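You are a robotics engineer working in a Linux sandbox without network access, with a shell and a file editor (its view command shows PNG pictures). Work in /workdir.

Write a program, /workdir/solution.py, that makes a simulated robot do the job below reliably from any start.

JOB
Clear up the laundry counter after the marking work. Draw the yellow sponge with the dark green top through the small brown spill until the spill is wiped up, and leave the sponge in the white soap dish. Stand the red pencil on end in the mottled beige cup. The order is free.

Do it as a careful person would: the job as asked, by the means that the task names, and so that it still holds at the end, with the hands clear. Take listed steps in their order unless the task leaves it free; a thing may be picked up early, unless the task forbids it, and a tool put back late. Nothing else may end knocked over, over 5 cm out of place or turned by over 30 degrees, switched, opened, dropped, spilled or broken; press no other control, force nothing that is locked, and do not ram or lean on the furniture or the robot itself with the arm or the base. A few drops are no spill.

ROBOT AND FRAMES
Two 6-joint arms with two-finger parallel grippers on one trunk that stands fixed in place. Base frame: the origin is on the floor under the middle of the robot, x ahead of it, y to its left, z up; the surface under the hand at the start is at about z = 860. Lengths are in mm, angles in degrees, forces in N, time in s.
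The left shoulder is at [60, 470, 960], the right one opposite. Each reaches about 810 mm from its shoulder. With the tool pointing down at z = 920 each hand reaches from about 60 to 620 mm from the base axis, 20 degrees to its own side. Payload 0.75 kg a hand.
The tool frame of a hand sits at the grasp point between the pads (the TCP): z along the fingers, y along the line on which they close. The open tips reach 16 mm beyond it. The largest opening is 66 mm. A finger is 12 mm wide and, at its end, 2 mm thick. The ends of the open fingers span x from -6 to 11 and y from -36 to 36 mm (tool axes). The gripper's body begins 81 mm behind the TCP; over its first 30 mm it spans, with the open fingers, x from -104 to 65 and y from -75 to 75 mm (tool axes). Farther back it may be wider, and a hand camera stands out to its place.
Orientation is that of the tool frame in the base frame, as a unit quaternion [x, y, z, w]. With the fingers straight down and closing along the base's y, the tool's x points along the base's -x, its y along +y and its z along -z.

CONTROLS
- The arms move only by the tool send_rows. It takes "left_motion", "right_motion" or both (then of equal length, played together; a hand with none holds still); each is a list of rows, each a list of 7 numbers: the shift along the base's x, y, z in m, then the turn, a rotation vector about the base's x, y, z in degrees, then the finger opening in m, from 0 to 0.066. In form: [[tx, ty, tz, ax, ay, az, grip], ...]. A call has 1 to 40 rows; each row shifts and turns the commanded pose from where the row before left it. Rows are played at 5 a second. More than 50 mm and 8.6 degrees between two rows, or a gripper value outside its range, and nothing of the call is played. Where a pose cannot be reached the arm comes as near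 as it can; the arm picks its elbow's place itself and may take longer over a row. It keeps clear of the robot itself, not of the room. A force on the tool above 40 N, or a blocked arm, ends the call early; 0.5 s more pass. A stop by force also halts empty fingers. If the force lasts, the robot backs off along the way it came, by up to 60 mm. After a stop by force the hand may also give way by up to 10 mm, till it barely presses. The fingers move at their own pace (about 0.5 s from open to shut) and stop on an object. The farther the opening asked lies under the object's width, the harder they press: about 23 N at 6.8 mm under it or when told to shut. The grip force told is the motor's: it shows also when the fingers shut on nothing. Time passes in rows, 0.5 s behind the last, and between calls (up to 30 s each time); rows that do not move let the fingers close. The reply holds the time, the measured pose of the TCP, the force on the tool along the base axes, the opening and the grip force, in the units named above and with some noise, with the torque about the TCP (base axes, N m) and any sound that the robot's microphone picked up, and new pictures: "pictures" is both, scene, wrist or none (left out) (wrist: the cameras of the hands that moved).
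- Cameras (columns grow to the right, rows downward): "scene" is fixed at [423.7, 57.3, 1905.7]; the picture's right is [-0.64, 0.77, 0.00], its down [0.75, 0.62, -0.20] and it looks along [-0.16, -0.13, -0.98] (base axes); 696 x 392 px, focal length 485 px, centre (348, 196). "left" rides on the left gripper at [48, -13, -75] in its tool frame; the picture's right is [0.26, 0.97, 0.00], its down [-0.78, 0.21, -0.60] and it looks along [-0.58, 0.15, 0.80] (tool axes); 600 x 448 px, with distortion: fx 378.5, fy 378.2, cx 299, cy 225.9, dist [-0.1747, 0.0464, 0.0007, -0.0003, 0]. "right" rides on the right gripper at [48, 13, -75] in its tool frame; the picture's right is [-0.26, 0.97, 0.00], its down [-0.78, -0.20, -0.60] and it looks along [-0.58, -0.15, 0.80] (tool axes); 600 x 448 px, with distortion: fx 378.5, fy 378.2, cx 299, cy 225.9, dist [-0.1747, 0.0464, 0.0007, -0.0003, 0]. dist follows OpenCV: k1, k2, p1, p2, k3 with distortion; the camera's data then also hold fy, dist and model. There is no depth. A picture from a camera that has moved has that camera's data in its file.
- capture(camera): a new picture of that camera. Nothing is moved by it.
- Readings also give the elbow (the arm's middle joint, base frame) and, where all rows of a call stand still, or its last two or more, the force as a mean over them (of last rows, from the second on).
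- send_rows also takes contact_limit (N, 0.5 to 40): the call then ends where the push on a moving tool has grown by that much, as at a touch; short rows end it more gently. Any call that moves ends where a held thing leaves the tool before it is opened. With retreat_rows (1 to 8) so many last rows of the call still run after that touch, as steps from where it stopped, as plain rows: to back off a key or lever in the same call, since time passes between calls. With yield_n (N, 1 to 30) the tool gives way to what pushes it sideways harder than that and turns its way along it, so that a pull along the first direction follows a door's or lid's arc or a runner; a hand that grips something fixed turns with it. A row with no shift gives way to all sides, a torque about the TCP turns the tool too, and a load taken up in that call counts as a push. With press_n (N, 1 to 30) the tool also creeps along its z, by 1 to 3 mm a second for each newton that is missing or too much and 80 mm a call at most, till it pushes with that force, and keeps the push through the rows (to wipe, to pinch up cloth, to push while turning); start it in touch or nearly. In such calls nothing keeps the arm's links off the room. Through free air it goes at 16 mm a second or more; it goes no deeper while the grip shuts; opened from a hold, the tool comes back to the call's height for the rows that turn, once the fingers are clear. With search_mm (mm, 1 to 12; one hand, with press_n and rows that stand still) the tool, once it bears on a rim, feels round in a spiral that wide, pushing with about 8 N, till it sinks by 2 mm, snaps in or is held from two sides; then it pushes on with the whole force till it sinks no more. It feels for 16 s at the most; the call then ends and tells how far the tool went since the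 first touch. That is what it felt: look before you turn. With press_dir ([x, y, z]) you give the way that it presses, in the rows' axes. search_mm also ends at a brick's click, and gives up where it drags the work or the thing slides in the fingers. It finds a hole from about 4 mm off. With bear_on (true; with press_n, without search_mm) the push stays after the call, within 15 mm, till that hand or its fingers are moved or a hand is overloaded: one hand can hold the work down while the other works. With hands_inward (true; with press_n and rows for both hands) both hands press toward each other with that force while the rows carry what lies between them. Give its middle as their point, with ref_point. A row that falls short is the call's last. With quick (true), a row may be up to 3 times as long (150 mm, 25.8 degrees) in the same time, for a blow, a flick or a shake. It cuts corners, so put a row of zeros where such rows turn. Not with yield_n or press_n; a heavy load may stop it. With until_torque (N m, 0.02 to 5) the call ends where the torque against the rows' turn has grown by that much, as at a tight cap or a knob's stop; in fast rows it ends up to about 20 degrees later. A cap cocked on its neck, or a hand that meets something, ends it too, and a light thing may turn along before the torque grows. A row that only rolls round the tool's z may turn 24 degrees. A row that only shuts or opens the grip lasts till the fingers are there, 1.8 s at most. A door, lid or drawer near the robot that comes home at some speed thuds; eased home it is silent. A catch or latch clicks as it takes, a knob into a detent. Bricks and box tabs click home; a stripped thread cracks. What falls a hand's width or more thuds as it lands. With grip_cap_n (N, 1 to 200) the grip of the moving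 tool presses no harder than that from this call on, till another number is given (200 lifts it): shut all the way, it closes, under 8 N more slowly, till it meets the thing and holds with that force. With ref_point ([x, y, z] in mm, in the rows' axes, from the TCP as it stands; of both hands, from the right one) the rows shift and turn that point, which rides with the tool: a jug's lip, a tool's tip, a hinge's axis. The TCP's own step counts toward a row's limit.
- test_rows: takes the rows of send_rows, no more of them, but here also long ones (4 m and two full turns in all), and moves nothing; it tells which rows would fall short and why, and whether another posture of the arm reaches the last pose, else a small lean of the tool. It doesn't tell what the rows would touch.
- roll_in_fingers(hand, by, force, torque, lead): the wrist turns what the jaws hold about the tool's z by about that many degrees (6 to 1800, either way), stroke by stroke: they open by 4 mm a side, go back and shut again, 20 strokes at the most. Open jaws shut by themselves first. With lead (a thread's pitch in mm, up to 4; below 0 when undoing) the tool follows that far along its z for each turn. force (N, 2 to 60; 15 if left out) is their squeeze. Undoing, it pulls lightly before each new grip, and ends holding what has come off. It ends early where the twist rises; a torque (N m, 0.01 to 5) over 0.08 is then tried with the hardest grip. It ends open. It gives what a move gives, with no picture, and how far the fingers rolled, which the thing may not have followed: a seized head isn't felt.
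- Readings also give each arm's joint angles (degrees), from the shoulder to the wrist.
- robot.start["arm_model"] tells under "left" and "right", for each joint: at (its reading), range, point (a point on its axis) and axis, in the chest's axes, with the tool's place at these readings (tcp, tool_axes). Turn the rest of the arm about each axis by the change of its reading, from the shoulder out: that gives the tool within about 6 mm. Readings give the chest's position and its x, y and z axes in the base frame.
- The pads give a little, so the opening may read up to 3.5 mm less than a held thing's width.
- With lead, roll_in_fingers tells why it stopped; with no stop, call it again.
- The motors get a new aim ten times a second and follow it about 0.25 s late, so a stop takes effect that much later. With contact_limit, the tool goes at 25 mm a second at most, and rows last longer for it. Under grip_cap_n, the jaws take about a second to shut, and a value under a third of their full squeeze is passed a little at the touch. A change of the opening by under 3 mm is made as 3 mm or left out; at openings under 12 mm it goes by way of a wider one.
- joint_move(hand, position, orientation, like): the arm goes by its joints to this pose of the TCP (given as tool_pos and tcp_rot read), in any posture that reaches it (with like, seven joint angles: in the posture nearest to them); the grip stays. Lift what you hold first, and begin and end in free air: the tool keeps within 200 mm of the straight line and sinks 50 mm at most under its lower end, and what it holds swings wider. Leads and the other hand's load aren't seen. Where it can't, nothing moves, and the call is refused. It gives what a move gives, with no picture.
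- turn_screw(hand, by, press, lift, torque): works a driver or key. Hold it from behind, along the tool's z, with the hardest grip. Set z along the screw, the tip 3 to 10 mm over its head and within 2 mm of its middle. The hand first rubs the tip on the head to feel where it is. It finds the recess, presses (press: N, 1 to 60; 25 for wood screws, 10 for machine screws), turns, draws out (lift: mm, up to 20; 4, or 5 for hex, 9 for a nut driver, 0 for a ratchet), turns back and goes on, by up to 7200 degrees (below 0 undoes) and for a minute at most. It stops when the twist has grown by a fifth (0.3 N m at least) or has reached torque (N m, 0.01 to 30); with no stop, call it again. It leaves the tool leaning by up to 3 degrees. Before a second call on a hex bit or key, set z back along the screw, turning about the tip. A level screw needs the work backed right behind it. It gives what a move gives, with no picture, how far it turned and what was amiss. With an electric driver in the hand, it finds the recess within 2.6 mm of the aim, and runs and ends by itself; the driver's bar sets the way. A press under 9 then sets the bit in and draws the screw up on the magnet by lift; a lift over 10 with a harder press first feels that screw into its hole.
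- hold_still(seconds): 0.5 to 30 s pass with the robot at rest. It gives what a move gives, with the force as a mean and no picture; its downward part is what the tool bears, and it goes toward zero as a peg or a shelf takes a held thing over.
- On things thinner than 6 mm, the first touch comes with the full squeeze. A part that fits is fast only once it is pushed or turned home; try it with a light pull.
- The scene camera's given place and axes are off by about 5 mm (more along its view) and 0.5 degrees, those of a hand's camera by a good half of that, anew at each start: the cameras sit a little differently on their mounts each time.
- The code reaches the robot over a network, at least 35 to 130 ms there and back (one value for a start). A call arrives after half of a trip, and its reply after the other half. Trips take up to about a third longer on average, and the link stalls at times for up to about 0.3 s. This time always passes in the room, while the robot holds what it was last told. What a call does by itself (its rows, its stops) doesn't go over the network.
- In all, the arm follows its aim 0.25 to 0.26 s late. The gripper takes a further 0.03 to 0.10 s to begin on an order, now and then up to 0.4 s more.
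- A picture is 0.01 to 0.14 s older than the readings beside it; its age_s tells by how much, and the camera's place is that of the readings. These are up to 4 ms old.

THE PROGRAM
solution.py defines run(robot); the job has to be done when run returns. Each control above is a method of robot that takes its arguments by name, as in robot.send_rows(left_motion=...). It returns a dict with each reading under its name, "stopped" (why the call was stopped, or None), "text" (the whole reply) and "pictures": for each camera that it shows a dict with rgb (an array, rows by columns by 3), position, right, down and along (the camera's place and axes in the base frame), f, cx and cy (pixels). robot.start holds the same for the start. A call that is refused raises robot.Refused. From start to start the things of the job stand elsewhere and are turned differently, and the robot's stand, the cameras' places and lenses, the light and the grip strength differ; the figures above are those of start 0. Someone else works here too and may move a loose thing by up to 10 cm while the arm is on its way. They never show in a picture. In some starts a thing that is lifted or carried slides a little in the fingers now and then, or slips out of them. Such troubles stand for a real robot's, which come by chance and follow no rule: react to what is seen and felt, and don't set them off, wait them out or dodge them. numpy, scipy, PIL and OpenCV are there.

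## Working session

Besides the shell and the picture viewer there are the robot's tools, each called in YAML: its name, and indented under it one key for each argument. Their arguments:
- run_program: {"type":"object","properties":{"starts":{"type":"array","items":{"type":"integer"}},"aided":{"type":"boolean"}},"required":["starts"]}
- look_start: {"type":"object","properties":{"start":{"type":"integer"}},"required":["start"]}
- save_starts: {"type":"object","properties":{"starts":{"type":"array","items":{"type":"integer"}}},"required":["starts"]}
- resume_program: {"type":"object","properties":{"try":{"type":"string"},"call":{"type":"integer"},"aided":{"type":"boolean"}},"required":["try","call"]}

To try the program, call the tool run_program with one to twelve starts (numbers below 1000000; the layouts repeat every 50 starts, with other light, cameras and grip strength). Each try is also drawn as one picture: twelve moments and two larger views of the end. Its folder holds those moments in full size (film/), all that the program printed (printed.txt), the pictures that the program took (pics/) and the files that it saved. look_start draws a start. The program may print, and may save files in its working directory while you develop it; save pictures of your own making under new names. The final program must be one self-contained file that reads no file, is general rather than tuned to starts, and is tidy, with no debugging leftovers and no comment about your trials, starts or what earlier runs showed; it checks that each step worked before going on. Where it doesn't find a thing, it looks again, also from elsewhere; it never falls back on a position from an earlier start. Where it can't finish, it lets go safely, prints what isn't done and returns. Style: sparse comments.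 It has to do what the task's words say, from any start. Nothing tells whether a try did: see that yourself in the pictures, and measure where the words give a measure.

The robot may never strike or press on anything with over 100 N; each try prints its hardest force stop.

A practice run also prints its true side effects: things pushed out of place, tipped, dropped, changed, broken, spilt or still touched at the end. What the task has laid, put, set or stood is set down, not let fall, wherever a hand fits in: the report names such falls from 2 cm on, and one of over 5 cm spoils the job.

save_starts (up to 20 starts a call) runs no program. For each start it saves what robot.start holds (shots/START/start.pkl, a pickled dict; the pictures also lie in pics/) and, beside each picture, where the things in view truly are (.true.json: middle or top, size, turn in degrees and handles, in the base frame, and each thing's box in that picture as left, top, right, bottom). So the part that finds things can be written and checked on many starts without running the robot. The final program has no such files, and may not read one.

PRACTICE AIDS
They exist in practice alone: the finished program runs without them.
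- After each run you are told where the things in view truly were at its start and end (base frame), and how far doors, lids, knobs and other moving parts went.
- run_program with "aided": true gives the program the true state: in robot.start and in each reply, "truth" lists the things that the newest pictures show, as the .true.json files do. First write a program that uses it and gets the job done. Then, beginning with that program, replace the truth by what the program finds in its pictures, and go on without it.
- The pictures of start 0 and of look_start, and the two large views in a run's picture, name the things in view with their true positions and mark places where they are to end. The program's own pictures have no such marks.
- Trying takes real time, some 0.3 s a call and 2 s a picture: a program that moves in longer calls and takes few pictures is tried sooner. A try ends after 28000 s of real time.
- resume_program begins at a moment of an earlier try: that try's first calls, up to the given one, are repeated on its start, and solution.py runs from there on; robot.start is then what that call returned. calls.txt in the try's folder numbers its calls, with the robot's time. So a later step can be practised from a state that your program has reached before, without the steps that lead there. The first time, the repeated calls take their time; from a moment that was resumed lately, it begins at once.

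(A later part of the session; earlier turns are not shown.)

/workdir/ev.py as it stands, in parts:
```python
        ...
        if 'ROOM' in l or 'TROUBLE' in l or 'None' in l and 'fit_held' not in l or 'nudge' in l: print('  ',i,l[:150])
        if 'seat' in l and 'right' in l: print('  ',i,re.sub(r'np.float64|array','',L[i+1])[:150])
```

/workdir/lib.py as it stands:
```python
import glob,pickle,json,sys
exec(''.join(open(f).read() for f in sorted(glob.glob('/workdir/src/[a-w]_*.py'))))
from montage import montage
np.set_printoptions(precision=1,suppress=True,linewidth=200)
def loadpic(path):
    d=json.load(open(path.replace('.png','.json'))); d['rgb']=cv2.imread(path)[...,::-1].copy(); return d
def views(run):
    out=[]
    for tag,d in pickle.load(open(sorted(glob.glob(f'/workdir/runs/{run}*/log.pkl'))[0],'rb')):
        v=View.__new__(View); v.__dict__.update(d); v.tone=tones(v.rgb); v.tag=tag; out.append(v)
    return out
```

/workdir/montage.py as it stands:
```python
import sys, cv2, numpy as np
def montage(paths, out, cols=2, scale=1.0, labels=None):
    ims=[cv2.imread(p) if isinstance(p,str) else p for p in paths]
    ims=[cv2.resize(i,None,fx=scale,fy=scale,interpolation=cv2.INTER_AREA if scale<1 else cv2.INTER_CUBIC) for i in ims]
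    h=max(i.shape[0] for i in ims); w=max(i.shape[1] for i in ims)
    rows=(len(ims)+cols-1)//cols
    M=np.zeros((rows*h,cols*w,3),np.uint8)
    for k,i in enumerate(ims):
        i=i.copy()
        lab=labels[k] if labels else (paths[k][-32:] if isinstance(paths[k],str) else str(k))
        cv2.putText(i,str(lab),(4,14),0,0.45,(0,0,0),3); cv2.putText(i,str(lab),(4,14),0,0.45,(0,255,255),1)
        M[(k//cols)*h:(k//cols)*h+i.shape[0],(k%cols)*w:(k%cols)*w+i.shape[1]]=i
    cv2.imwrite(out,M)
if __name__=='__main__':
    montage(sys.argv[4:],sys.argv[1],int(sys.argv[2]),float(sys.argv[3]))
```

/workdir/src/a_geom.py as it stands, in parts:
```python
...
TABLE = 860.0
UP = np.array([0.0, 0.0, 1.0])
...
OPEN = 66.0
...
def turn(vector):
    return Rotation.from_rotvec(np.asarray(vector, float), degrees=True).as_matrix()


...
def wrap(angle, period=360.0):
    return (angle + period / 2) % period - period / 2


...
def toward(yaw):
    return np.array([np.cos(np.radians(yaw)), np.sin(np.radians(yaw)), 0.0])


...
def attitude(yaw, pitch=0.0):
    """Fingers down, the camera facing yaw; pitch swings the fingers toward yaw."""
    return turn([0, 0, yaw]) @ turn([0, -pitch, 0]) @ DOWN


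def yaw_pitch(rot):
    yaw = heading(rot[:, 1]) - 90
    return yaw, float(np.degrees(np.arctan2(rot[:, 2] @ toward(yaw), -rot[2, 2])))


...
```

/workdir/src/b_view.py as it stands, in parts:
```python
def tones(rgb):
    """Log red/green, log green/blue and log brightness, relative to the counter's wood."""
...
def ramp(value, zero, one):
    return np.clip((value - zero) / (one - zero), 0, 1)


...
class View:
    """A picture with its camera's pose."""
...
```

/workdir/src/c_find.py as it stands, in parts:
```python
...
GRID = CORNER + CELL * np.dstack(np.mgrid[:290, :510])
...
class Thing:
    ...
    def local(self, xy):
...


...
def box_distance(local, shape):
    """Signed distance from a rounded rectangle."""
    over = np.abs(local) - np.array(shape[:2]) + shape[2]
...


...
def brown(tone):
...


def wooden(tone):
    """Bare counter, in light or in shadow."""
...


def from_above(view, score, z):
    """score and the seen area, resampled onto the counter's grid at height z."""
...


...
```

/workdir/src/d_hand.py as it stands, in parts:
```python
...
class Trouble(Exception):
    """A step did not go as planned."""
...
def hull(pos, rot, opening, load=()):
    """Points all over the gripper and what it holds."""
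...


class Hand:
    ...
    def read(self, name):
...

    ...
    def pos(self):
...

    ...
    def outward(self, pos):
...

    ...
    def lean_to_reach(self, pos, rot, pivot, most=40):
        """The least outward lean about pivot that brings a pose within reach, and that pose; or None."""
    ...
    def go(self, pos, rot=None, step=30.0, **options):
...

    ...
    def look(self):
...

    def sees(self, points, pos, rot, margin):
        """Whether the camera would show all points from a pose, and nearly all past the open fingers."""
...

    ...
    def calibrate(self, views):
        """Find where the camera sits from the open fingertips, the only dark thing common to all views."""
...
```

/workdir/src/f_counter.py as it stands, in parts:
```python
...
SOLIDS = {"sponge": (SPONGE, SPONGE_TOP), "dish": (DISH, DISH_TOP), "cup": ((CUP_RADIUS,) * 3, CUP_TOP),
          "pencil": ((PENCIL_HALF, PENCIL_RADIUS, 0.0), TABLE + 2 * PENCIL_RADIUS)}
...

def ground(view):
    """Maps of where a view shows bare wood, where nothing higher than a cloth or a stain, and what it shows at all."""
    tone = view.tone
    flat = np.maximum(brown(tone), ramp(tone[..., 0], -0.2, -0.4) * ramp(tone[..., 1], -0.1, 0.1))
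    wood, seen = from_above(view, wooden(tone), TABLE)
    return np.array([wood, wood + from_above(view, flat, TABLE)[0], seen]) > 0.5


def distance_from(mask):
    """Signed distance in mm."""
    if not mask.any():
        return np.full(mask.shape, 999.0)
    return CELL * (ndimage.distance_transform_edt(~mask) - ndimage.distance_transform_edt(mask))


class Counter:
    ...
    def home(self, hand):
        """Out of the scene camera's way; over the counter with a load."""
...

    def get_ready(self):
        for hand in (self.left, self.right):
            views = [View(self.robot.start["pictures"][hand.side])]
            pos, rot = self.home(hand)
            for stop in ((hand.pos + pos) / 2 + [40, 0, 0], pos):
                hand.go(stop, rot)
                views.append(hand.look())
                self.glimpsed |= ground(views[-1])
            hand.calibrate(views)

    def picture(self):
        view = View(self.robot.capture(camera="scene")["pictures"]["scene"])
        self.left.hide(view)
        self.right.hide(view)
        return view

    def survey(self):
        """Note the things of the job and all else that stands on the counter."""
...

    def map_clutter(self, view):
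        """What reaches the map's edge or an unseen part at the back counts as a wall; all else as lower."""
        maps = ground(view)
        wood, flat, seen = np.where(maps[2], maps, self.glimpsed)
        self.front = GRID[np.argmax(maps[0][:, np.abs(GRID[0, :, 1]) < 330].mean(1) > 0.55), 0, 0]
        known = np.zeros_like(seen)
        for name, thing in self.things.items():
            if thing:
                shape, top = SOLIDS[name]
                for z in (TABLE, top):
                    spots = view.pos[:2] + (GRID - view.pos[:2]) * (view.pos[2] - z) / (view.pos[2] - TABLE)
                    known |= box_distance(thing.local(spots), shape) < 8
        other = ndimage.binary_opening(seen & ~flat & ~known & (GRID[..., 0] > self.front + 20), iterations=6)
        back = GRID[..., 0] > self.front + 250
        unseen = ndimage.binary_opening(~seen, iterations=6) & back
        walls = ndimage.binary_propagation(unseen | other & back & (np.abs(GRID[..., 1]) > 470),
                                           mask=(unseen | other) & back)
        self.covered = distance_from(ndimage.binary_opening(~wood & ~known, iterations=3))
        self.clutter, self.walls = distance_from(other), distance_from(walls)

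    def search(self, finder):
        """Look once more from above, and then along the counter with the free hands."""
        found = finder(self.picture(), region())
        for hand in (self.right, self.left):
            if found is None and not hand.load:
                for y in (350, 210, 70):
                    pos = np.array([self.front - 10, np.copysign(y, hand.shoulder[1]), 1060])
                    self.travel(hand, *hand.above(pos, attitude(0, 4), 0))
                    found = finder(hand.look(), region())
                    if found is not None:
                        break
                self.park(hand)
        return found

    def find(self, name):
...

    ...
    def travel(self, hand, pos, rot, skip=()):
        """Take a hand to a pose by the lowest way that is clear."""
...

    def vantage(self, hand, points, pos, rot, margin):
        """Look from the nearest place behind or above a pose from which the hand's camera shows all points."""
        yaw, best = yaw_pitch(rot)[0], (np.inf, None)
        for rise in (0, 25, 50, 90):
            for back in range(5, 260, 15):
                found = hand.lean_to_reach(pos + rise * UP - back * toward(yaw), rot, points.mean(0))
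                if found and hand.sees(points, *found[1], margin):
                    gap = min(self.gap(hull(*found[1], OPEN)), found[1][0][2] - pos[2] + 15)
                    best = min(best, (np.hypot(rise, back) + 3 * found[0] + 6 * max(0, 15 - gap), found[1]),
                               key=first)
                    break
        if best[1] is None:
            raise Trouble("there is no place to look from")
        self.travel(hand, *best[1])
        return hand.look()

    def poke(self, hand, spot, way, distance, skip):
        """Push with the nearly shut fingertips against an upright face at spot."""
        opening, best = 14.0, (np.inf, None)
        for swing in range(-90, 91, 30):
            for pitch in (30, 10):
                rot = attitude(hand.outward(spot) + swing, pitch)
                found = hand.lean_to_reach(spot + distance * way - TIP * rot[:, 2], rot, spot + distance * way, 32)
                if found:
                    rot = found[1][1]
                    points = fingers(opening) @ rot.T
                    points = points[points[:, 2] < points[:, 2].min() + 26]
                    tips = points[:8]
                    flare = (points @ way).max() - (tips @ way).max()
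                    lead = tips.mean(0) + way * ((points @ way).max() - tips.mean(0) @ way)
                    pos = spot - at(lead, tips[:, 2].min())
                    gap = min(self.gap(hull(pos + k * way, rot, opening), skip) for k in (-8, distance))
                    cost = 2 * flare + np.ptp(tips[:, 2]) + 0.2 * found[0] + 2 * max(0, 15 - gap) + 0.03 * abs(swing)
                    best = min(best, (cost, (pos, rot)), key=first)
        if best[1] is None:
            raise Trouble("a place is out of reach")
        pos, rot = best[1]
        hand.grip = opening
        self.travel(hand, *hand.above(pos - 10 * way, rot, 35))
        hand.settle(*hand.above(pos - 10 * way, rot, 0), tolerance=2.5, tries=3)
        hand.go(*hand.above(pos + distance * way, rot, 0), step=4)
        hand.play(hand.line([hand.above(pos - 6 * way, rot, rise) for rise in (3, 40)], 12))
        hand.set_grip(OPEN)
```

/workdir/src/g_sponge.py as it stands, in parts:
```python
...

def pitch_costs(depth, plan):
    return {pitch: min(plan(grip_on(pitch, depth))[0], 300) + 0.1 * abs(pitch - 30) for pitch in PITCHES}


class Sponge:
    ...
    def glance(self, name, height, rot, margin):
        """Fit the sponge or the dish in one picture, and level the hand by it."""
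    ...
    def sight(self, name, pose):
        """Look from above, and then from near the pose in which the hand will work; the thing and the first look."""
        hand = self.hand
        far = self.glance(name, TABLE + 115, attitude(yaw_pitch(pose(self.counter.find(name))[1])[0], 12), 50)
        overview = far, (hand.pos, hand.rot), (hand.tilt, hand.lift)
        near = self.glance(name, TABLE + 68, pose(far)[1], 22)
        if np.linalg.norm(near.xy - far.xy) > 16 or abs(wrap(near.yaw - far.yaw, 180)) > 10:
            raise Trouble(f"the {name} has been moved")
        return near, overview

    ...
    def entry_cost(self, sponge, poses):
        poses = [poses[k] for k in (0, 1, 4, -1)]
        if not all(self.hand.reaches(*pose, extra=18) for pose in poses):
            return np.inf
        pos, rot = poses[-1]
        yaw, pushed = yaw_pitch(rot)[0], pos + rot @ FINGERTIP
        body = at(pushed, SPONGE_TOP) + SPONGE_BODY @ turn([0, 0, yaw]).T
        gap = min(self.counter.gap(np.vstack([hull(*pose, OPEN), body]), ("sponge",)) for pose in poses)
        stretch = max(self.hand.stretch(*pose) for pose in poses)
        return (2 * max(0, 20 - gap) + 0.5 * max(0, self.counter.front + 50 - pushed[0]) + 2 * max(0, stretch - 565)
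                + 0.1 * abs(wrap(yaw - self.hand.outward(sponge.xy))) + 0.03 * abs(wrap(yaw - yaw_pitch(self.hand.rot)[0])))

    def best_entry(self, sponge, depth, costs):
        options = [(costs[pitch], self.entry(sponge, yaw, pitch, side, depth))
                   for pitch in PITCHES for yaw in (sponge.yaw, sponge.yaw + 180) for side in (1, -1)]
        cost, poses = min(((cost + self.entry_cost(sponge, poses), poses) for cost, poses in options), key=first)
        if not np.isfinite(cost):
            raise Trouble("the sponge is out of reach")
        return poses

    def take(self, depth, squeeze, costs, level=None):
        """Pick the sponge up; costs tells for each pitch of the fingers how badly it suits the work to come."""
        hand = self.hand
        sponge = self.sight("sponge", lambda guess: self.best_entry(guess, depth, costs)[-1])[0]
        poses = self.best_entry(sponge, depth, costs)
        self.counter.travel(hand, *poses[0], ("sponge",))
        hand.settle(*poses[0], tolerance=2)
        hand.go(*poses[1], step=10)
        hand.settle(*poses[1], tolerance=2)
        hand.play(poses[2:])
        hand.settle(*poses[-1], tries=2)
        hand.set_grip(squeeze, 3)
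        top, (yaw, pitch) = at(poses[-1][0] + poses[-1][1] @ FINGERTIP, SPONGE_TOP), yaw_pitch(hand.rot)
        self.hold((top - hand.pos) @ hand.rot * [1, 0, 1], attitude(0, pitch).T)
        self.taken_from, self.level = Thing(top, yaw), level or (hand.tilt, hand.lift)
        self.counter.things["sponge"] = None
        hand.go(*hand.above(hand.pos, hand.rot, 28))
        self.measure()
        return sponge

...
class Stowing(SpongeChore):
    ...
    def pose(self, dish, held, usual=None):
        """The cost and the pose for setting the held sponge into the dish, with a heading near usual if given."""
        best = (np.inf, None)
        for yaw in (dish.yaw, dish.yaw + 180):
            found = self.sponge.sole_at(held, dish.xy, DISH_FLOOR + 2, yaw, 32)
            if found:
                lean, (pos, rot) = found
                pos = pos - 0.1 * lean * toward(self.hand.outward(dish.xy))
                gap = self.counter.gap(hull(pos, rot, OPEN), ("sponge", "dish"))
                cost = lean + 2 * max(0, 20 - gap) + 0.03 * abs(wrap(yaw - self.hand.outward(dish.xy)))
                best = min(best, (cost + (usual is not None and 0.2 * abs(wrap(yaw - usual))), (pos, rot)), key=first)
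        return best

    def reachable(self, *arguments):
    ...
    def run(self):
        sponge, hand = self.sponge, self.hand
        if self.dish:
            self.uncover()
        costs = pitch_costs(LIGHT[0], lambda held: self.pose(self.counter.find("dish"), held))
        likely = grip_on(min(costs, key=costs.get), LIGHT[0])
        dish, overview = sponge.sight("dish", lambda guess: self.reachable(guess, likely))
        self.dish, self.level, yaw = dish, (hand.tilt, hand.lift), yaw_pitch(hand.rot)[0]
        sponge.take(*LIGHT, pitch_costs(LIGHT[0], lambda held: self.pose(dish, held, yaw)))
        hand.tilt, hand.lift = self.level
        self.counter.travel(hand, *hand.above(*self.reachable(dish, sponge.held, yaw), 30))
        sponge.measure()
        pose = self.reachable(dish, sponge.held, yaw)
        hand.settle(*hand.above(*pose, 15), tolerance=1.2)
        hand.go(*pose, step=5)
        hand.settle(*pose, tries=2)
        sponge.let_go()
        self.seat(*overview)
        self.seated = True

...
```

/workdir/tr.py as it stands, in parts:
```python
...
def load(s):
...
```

View /workdir/tmp/m.png

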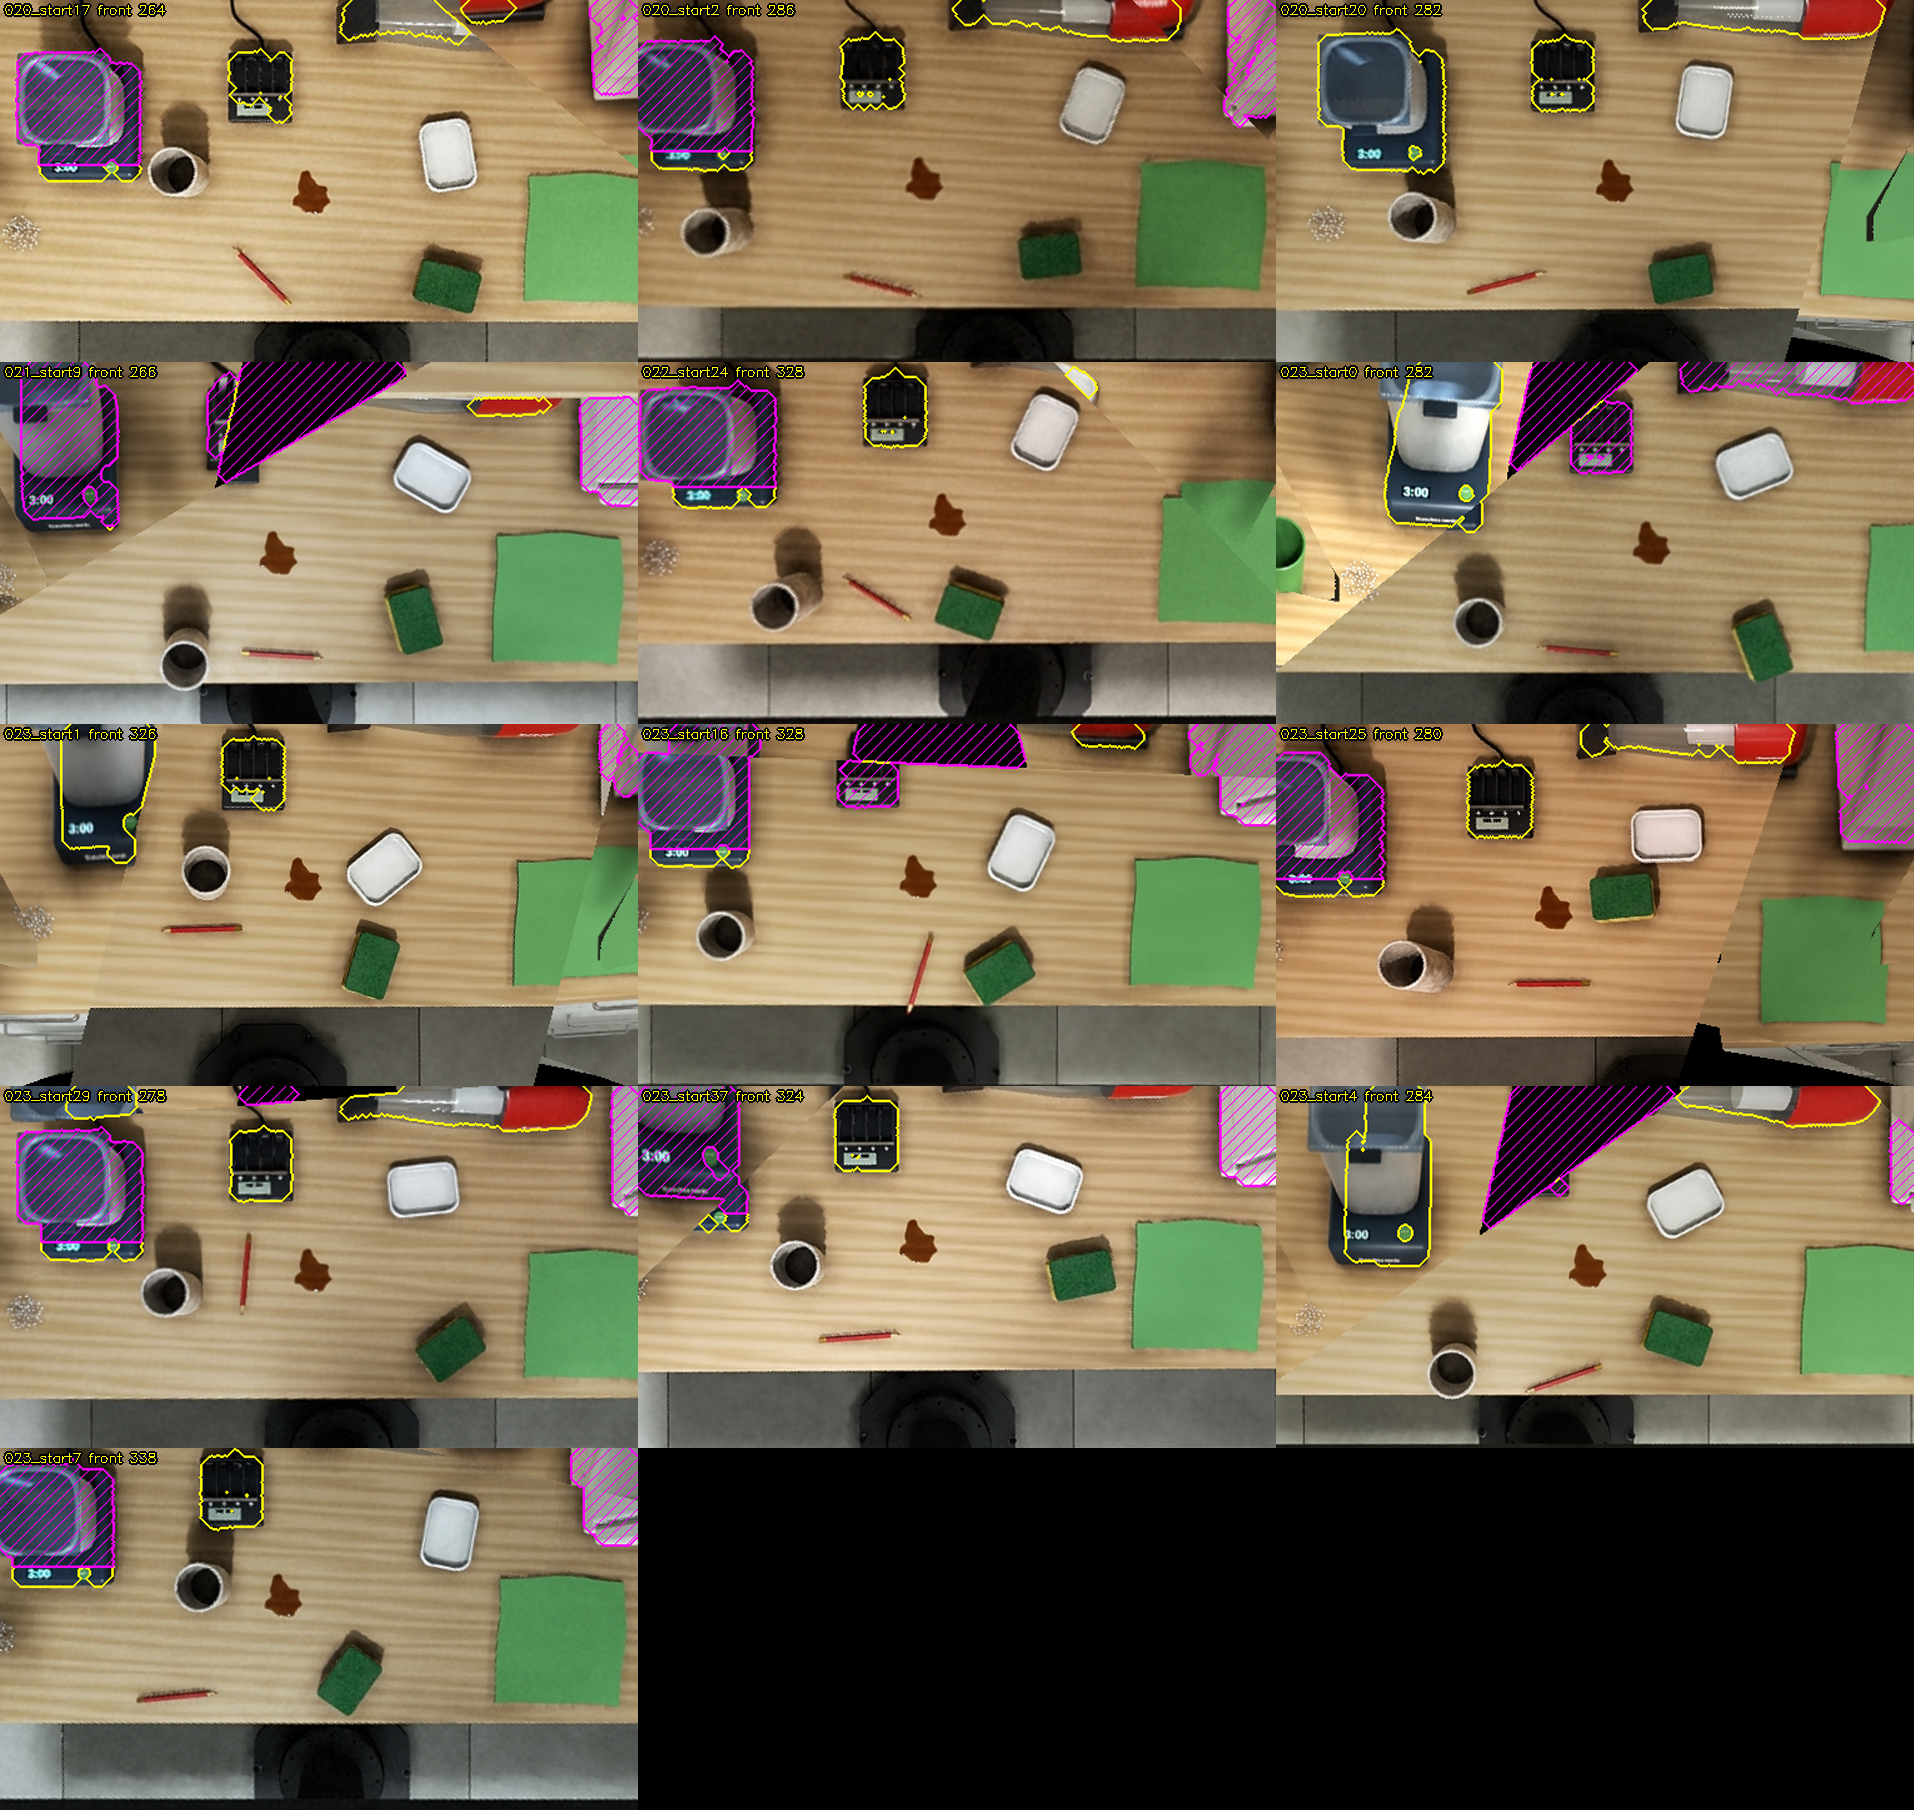

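```bash
cd /workdir && python3 - <<'EOF'
p='src/f_counter.py'; s=open(p).read()
s=s.replace('''    """Maps of where a view shows bare wood, where nothing higher than a cloth or a stain, and what it shows at all."""''','''    """Maps of what a view shows, where that is not wood, and where it is no stain or green cloth either."""''')
s=s.replace('''    return np.array([wood, wood + from_above(view, flat, TABLE)[0], seen]) > 0.5''','''    return np.array([seen, seen - wood, seen - wood - from_above(view, flat, TABLE)[0]]) > 0.5''')
s=s.replace('''        wood, flat, seen = np.where(maps[2], maps, self.glimpsed)
        self.front = GRID[np.argmax(maps[0][:, np.abs(GRID[0, :, 1]) < 330].mean(1) > 0.55), 0, 0]
''','''        seen, covered, raised = np.where(maps[0], maps, self.glimpsed)
        self.front = GRID[np.argmax((maps[0] & ~covered)[:, np.abs(GRID[0, :, 1]) < 330].mean(1) > 0.55), 0, 0]
''')
s=s.replace("seen & ~flat & ~known &","raised & ~known &").replace("ndimage.binary_opening(~wood & ~known, iterations=3)","ndimage.binary_opening((covered | ~seen) & ~known, iterations=3)")
open(p,'w').write(s)
EOF
python3 w2.py 023_start1 023_start25 023_start4 023_start0 023_start37 021_start9 020_start20
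```

```text
(no output)
```

View /workdir/tmp/m.png

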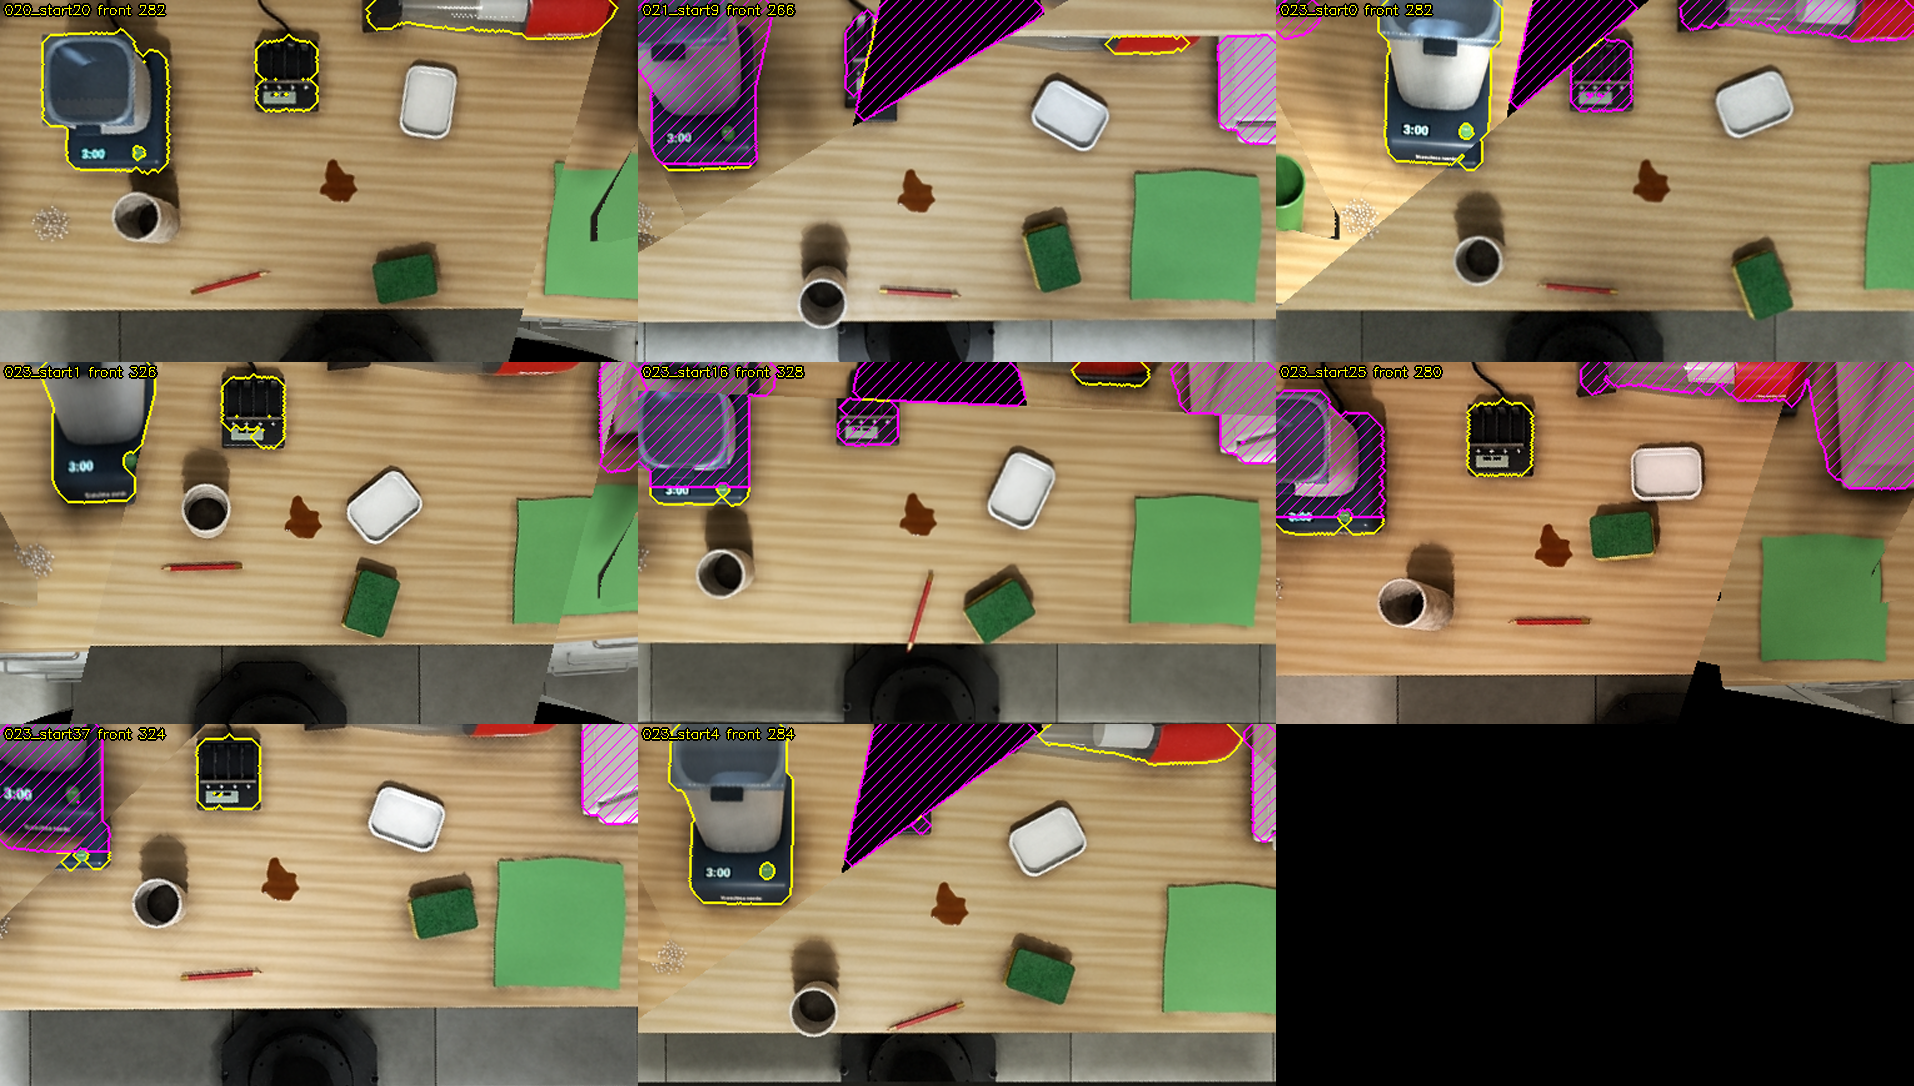

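```bash
cd /workdir && python3 - <<'EOF'
p='src/f_counter.py'; s=open(p).read()
a=s.index('def ground(view)'); b=s.index('def distance_from')
s=s[:a]+s[b:]
a=s.index('    def get_ready'); b=s.index('    def picture')
s=s[:a]+'''    def get_ready(self):
        glimpses = []
        for hand in (self.left, self.right):
            views, (pos, rot) = [hand.look()], self.home(hand)
            for stop in ((hand.pos + pos) / 2 + [40, 0, 0], pos):
                hand.go(stop, rot)
                views.append(hand.look())
            hand.calibrate(views)
            glimpses += views
        self.survey()
        self.glimpsed = np.any([self.ground(view, 25) for view in glimpses], 0)

'''+s[b:]
a=s.index('    def map_clutter'); b=s.index('    def search')
s=s[:a]+'''    def ground(self, view, margin):
        """Maps of what a view shows, where that is neither wood nor the job's things, and where it is not flat either."""
        tone = view.tone
        wood, seen = from_above(view, wooden(tone), TABLE)
        flat = np.maximum(brown(tone), ramp(tone[..., 0], -0.2, -0.4) * ramp(tone[..., 1], -0.1, 0.1))
        other = seen - wood
        for name, thing in self.things.items():
            if thing:
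                shape, top = SOLIDS[name]
                for z in (TABLE, top):
                    spots = view.pos[:2] + (GRID - view.pos[:2]) * (view.pos[2] - z) / (view.pos[2] - TABLE)
                    other[box_distance(thing.local(spots), shape) < margin] = 0
        return np.array([seen, other, other - from_above(view, flat, TABLE)[0]]) > 0.5

    def map_clutter(self, view):
        """At the back, what is unseen or runs off the map counts as a wall; all other things as lower."""
        maps = self.ground(view, 8)
        seen, covered, raised = np.where(maps[0], maps, self.glimpsed)
        self.front = GRID[np.argmax((maps[0] & ~covered)[:, np.abs(GRID[0, :, 1]) < 330].mean(1) > 0.55), 0, 0]
        raised = ndimage.binary_opening(raised & (GRID[..., 0] > self.front + 20), iterations=6)
        back = GRID[..., 0] > self.front + 250
        unseen = ndimage.binary_opening(~seen, iterations=6) & back
        walls = ndimage.binary_propagation(unseen | raised & back & (np.abs(GRID[..., 1]) > 470),
                                           mask=(unseen | raised) & back)
        self.covered = distance_from(ndimage.binary_opening(covered | ~seen, iterations=3))
        self.clutter, self.walls = distance_from(raised), distance_from(walls)

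'''+s[b:]
a=s.index('    def vantage'); b=s.index('    def poke')
s=s[:a]+'''    def vantage(self, hand, points, pos, rot, margin):
        """Look from the nearest place behind or above a pose from which the hand's camera shows all points."""
        (yaw, pitch), best = yaw_pitch(rot), (np.inf, None)
        for rise, steeper in itertools.product((0, 25, 50, 90), (0, 14)):
            steep = turn((max(0, pitch - 34) + steeper) * toward(yaw + 90)) @ rot
            for back in range(5, 260, 15):
                found = hand.lean_to_reach(pos + rise * UP - back * toward(yaw), steep, points.mean(0))
                if found and hand.sees(points, *found[1], margin):
                    gap = min(self.gap(hull(*found[1], OPEN)), found[1][0][2] - pos[2] + 25)
                    cost = np.hypot(rise, back) + 3 * found[0] + 5 * steeper + 6 * max(0, 25 - gap)
                    best = min(best, (cost, found[1]), key=first)
                    break
        if best[1] is None:
            raise Trouble("there is no place to look from")
        self.travel(hand, *best[1])
        return hand.look()

'''+s[b:]
open(p,'w').write(s)

p='src/g_sponge.py'; s=open(p).read()
s=s.replace('''def pitch_costs(''','''def turned_from(usual, yaw):
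    """What it costs to turn the hand from a heading at which it has looked: its errors turn with it."""
    return 0.0 if usual is None else 0.2 * abs(wrap(yaw - usual))


def pitch_costs(''')
s=s.replace('''        far = self.glance(name, TABLE + 115, attitude(yaw_pitch(pose(self.counter.find(name))[1])[0], 12), 50)
''','''        yaw = yaw_pitch(pose(self.counter.find(name), None)[1])[0]
        far = self.glance(name, TABLE + 115, attitude(yaw, 12), 50)
''').replace("pose(far)[1], 22)","pose(far, yaw)[1], 22)")
s=s.replace('''                + 0.1 * abs(wrap(yaw - self.hand.outward(sponge.xy))) + 0.03 * abs(wrap(yaw - yaw_pitch(self.hand.rot)[0])))''',
'''                + 0.1 * abs(wrap(yaw - self.hand.outward(sponge.xy))))''')
s=s.replace('''    def best_entry(self, sponge, depth, costs):
        options = [(costs[pitch], self''','''    def best_entry(self, sponge, depth, costs, usual=None):
        options = [(costs[pitch] + turned_from(usual, yaw), self''')
s=s.replace('''lambda guess: self.best_entry(guess, depth, costs)[-1])[0]
        poses = self.best_entry(sponge, depth, costs)''','''lambda guess, yaw: self.best_entry(guess, depth, costs, yaw)[-1])[0]
        poses = self.best_entry(sponge, depth, costs, yaw_pitch(hand.rot)[0])''')
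s=s.replace("(cost + (usual is not None and 0.2 * abs(wrap(yaw - usual))), (pos, rot))","(cost + turned_from(usual, yaw), (pos, rot))")
s=s.replace("lambda guess: self.reachable(guess, likely))","lambda guess, yaw: self.reachable(guess, likely, yaw))")
open(p,'w').write(s)
EOF
grep -n "fit_dish" runs/02[1-3]*/notes.txt | sed 's/np.float64//g; s/array//g' | cut -c1-200; cat s5.py u4.py
```

```text
runs/022_start0/notes.txt:32:     fit_dish {'yaw': (112.26), 'score': (0.84), 'centre': ([ 604.8, -244.6,  877.2]), 'tilt': ([2.1, 2.4, 0. ])}
runs/022_start0/notes.txt:34:     fit_dish {'yaw': (111.66), 'score': (0.95), 'centre': ([ 629.2, -194.7,  876.1]), 'tilt': ([ 1.8, -0.4, -0. ])}
runs/022_start24/notes.txt:33:     fit_dish {'yaw': (153.82), 'score': (0.84), 'centre': ([ 671.1, -137.4,  886.9]), 'tilt': ([ 0.7, -1. ,  0. ])}
runs/022_start24/notes.txt:35:     fit_dish {'yaw': (155.62), 'score': (0.86), 'centre': ([ 673.9, -125.1,  882.5]), 'tilt': ([ 1. , -1.5,  0. ])}
runs/022_start7/notes.txt:35:     fit_dish {'yaw': (170.12), 'score': (0.83), 'centre': ([ 637.4, -189.4,  885.6]), 'tilt': ([ 1.6, -0.7,  0. ])}
runs/022_start7/notes.txt:37:     fit_dish {'yaw': (170.22), 'score': (0.83), 'centre': ([ 634.6, -192.9,  874.7]), 'tilt': ([-0.2, -0.7, -0. ])}
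runs/023_start0/notes.txt:32:     fit_dish {'yaw': (112.16), 'score': (0.84), 'centre': ([ 604.8, -244.5,  877.1]), 'tilt': ([2.1, 2.2, 0. ])}
runs/023_start0/notes.txt:34:     fit_dish {'yaw': (110.9), 'score': (0.81), 'centre': ([ 609.5, -248.2,  876.6]), 'tilt': ([-1.4, -0.1, -0. ])}
runs/023_start1/notes.txt:70:     fit_dish {'yaw': (133.7), 'score': (0.86), 'centre': ([ 541.5, -106.5,  862.8]), 'tilt': ([ 7.3, -3.5, -0.2])}
runs/023_start1/notes.txt:72:     fit_dish None
runs/023_start1/notes.txt:80:     fit_dish {'yaw': (134.5), 'score': (0.89), 'centre': ([ 536.4, -115.5,  877.4]), 'tilt': ([-5.2,  5.1, -0. ])}
runs/023_start1/notes.txt:82:     fit_dish {'yaw': (130.87), 'score': (0.87), 'centre': ([ 558. , -114.9,  888.4]), 'tilt': ([-1.5, -0.2, -0. ])}
runs/023_start16/notes.txt:52:     fit_dish {'yaw': (156.34), 'score': (0.83), 'centre': ([568.9, -94.7, 864.1]), 'tilt': ([-1.3,  2.6,  0. ])}
runs/023_start16/notes.txt:54:     fit_dish {'yaw': (155.36), 'score': (0.95), 'centre': ([ 573.2, -100.5,  867.2]), 'tilt': ([-2.3,  0.5, -0. ])}
runs/023_start25/notes.txt:42:     fit_dish {'yaw': (93.06), 'score': (0.96), 'centre': ([ 592.9, -113.8,  871.8]), 'tilt': ([-0. , -0.4,  0. ])}
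runs/023_start25/notes.txt:45:     fit_dish None
runs/023_start25/notes.txt:60:     fit_dish {'yaw': (93.04), 'score': (0.97), 'centre': ([ 592.8, -113.6,  875.7]), 'tilt': ([ 0. , -0.1, -0. ])}
runs/023_start25/notes.txt:63:     fit_dish None
runs/023_start25/notes.txt:76:     fit_dish {'yaw': (92.88), 'score': (0.91), 'centre': ([ 592.5, -114.8,  877.1]), 'tilt': ([-0.5,  1.2, -0. ])}
runs/023_start25/notes.txt:79:     fit_dish {'yaw': (92.89), 'score': (0.96), 'centre': ([ 600.2, -112.4,  882. ]), 'tilt': ([ 1.3, -1.5, -0. ])}
runs/023_start29/notes.txt:36:     fit_dish {'yaw': (95.14), 'score': (0.97), 'centre': ([ 608.8, -155. ,  871.9]), 'tilt': ([-0.1, -1.1,  0. ])}
runs/023_start29/notes.txt:38:     fit_dish {'yaw': (95.99), 'score': (0.88), 'centre': ([ 607.2, -151.8,  877. ]), 'tilt': ([-0.1,  3.9,  0. ])}
runs/023_start37/notes.txt:33:     fit_dish {'yaw': (70.99), 'score': (0.83), 'centre': ([ 628.2, -125.2,  884.9]), 'tilt': ([-0.9, -0.2,  0. ])}
runs/023_start37/notes.txt:35:     fit_dish {'yaw': (72.72), 'score': (0.92), 'centre': ([ 619.6, -118. ,  869.9]), 'tilt': ([0.9, 0.6, 0. ])}
runs/023_start4/notes.txt:32:     fit_dish {'yaw': (117.16), 'score': (0.87), 'centre': ([ 581.7, -129. ,  877.9]), 'tilt': ([ 1.8, -2.6, -0. ])}
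runs/023_start4/notes.txt:34:     fit_dish {'yaw': (117.29), 'score': (0.96), 'centre': ([ 578.8, -130. ,  874.4]), 'tilt': ([-2. ,  3.7, -0. ])}
runs/023_start7/notes.txt:33:     fit_dish {'yaw': (170.13), 'score': (0.8), 'centre': ([ 637.2, -189.8,  886. ]), 'tilt': ([ 1.4, -0.7,  0. ])}
runs/023_start7/notes.txt:35:     fit_dish {'yaw': (170.02), 'score': (0.82), 'centre': ([ 633.8, -193.1,  875.4]), 'tilt': ([-0.3, -0.2, -0. ])}
from lib import *
from tr import *
for r in ('022_start0','022_start7','022_start24'):
    for k,v in enumerate(views(r)):
        if v.tag=='scene' and k in(12,21,22):
            sp=find_sponge(v,region()); d=find_dish(v,region())
            points, normals = box_rim(DISH)
            bands = [at(sp.xy, DISH_TOP) + np.c_[points + out * normals, np.zeros(len(points))] @ turn([0, 0, sp.yaw]).T for out in range(-8, 7, 2)]
            print(r,k,sp.xy,d and (d.xy,round(d.score,2)),(sample(white(v.tone), v.project(np.array(bands))).max(0) > 0.4).mean().round(2))
o=[]
for s in STARTS:
    d,T=load(s); v=View(d['pictures']['scene']); f=find_dish(v,region())
    o.append(f"{s}:{f.score:.2f}/{np.linalg.norm(f.xy-T['soap dish']['centre'][:2]):.0f}" if f else f"{s}:None")
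print(' '.join(o))
from lib import *
from tr import *
import os,time
def cands(view,guess,prior=0.0):
    points, darker = cup_edges()
    middle = at(guess.xy, CUP_TOP)
    def outline(x):
        rot = turn([x[3], x[4], 0]) @ turn([0, 0, heading(middle + x[:3] - view.pos)])
        return [view.project(middle + x[:3] + (points + out * darker) @ rot.T) for out in (0.0, 0.5)]
    blue = view.tone[..., 2] - view.tone[..., 1]
    slope = np.dstack(np.gradient(cv2.GaussianBlur(blue, (0, 0), 1.6))[::-1])
    slope = np.float32(slope * (view.free / (0.02 + np.linalg.norm(slope, axis=2)))[..., None])
    uv, outside = outline(np.zeros(5))
    normals = (outside - uv) / np.linalg.norm(outside - uv, axis=1, keepdims=True)
    distance= np.linalg.norm((middle - view.pos)[:2]); res=[]
    for farther in range(-112, 113, 16):
        places = np.array([(distance + farther, 0, CUP_TOP + higher - view.pos[2]) for higher in range(-36, 37, 2)]); best=(0,None)
        for aside in range(-120, 121, 2):
            frame = turn([0, 0, heading(middle - view.pos) + np.degrees(aside / distance)])
            votes = -(sample(slope, view.project(view.pos + (places[:, None] + points) @ frame.T)) * normals).sum(2).mean(1)
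            best = max(best, (votes.max(), view.pos + frame @ places[np.argmax(votes)] - middle), key=first)
        res.append((best[0],farther,best[1]))
    out=[]
    for vo,f,st in sorted(res,key=first)[::-1][:4]:
        x, share, sup = fit_outline(outline, np.r_[st, 0, 0], [30, 30, 30, 3, 3], [(blue, reach) for reach in (7, 5, 4, 3)], view.free)
        out.append((vo,f,share,sup,x))
    return out
if __name__=='__main__':
  for run in sorted(os.listdir('runs')):
    if not any(run.startswith(a) for a in sys.argv[1:]) or not os.path.exists(f'runs/{run}/log.pkl'): continue
    T=load(int(run.split('start')[1])%50)[1]['brush cup']
    for k,v in enumerate(views(run)):
        if v.tag.endswith('watch'):
            print(run,k,' | '.join(f"v{vo:.2f} f{f} s{sh:.2f} u{su:.0f} {np.linalg.norm(x[:3]):.0f}" for vo,f,sh,su,x in cands(v,Thing(T['centre']))))
```

```bash
cd /workdir && cat > w3.py <<'EOF'
from lib import *
import os,re
def dish_views():
    out=[]
    for r in sorted(glob.glob('runs/02[2-9]*'))+sorted(glob.glob('runs/03*')):
        if not os.path.exists(r+'/notes.txt'): continue
        L=open(r+'/notes.txt').read().split('\n'); log=None
        for i,l in enumerate(L):
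            if 'fit_dish' in l:
                log=log or pickle.load(open(r+'/log.pkl','rb'))
                k=int(L[i-1].split()[0]); v=View.__new__(View); v.__dict__.update(log[k][1]); v.tone=tones(v.rgb)
                out.append((r[5:],k,v))
    return out
if __name__=='__main__':
    ims=[];L=[]
    for r,k,v in dish_views():
        if r in('023_start1','023_start25','023_start7','023_start0'):
            im=v.rgb[...,::-1].copy()
            for u in v.dbg: cv2.circle(im,tuple(np.int32(np.clip(u,-999,2000)*16)),14,(255,0,255),-1,16,4)
            ims.append(im); L.append(f'{r} {k}')
    montage(ims[2:14],'tmp/m.png',3,1,L[2:14])
EOF
python3 w3.py
```

```text
(no output)
```

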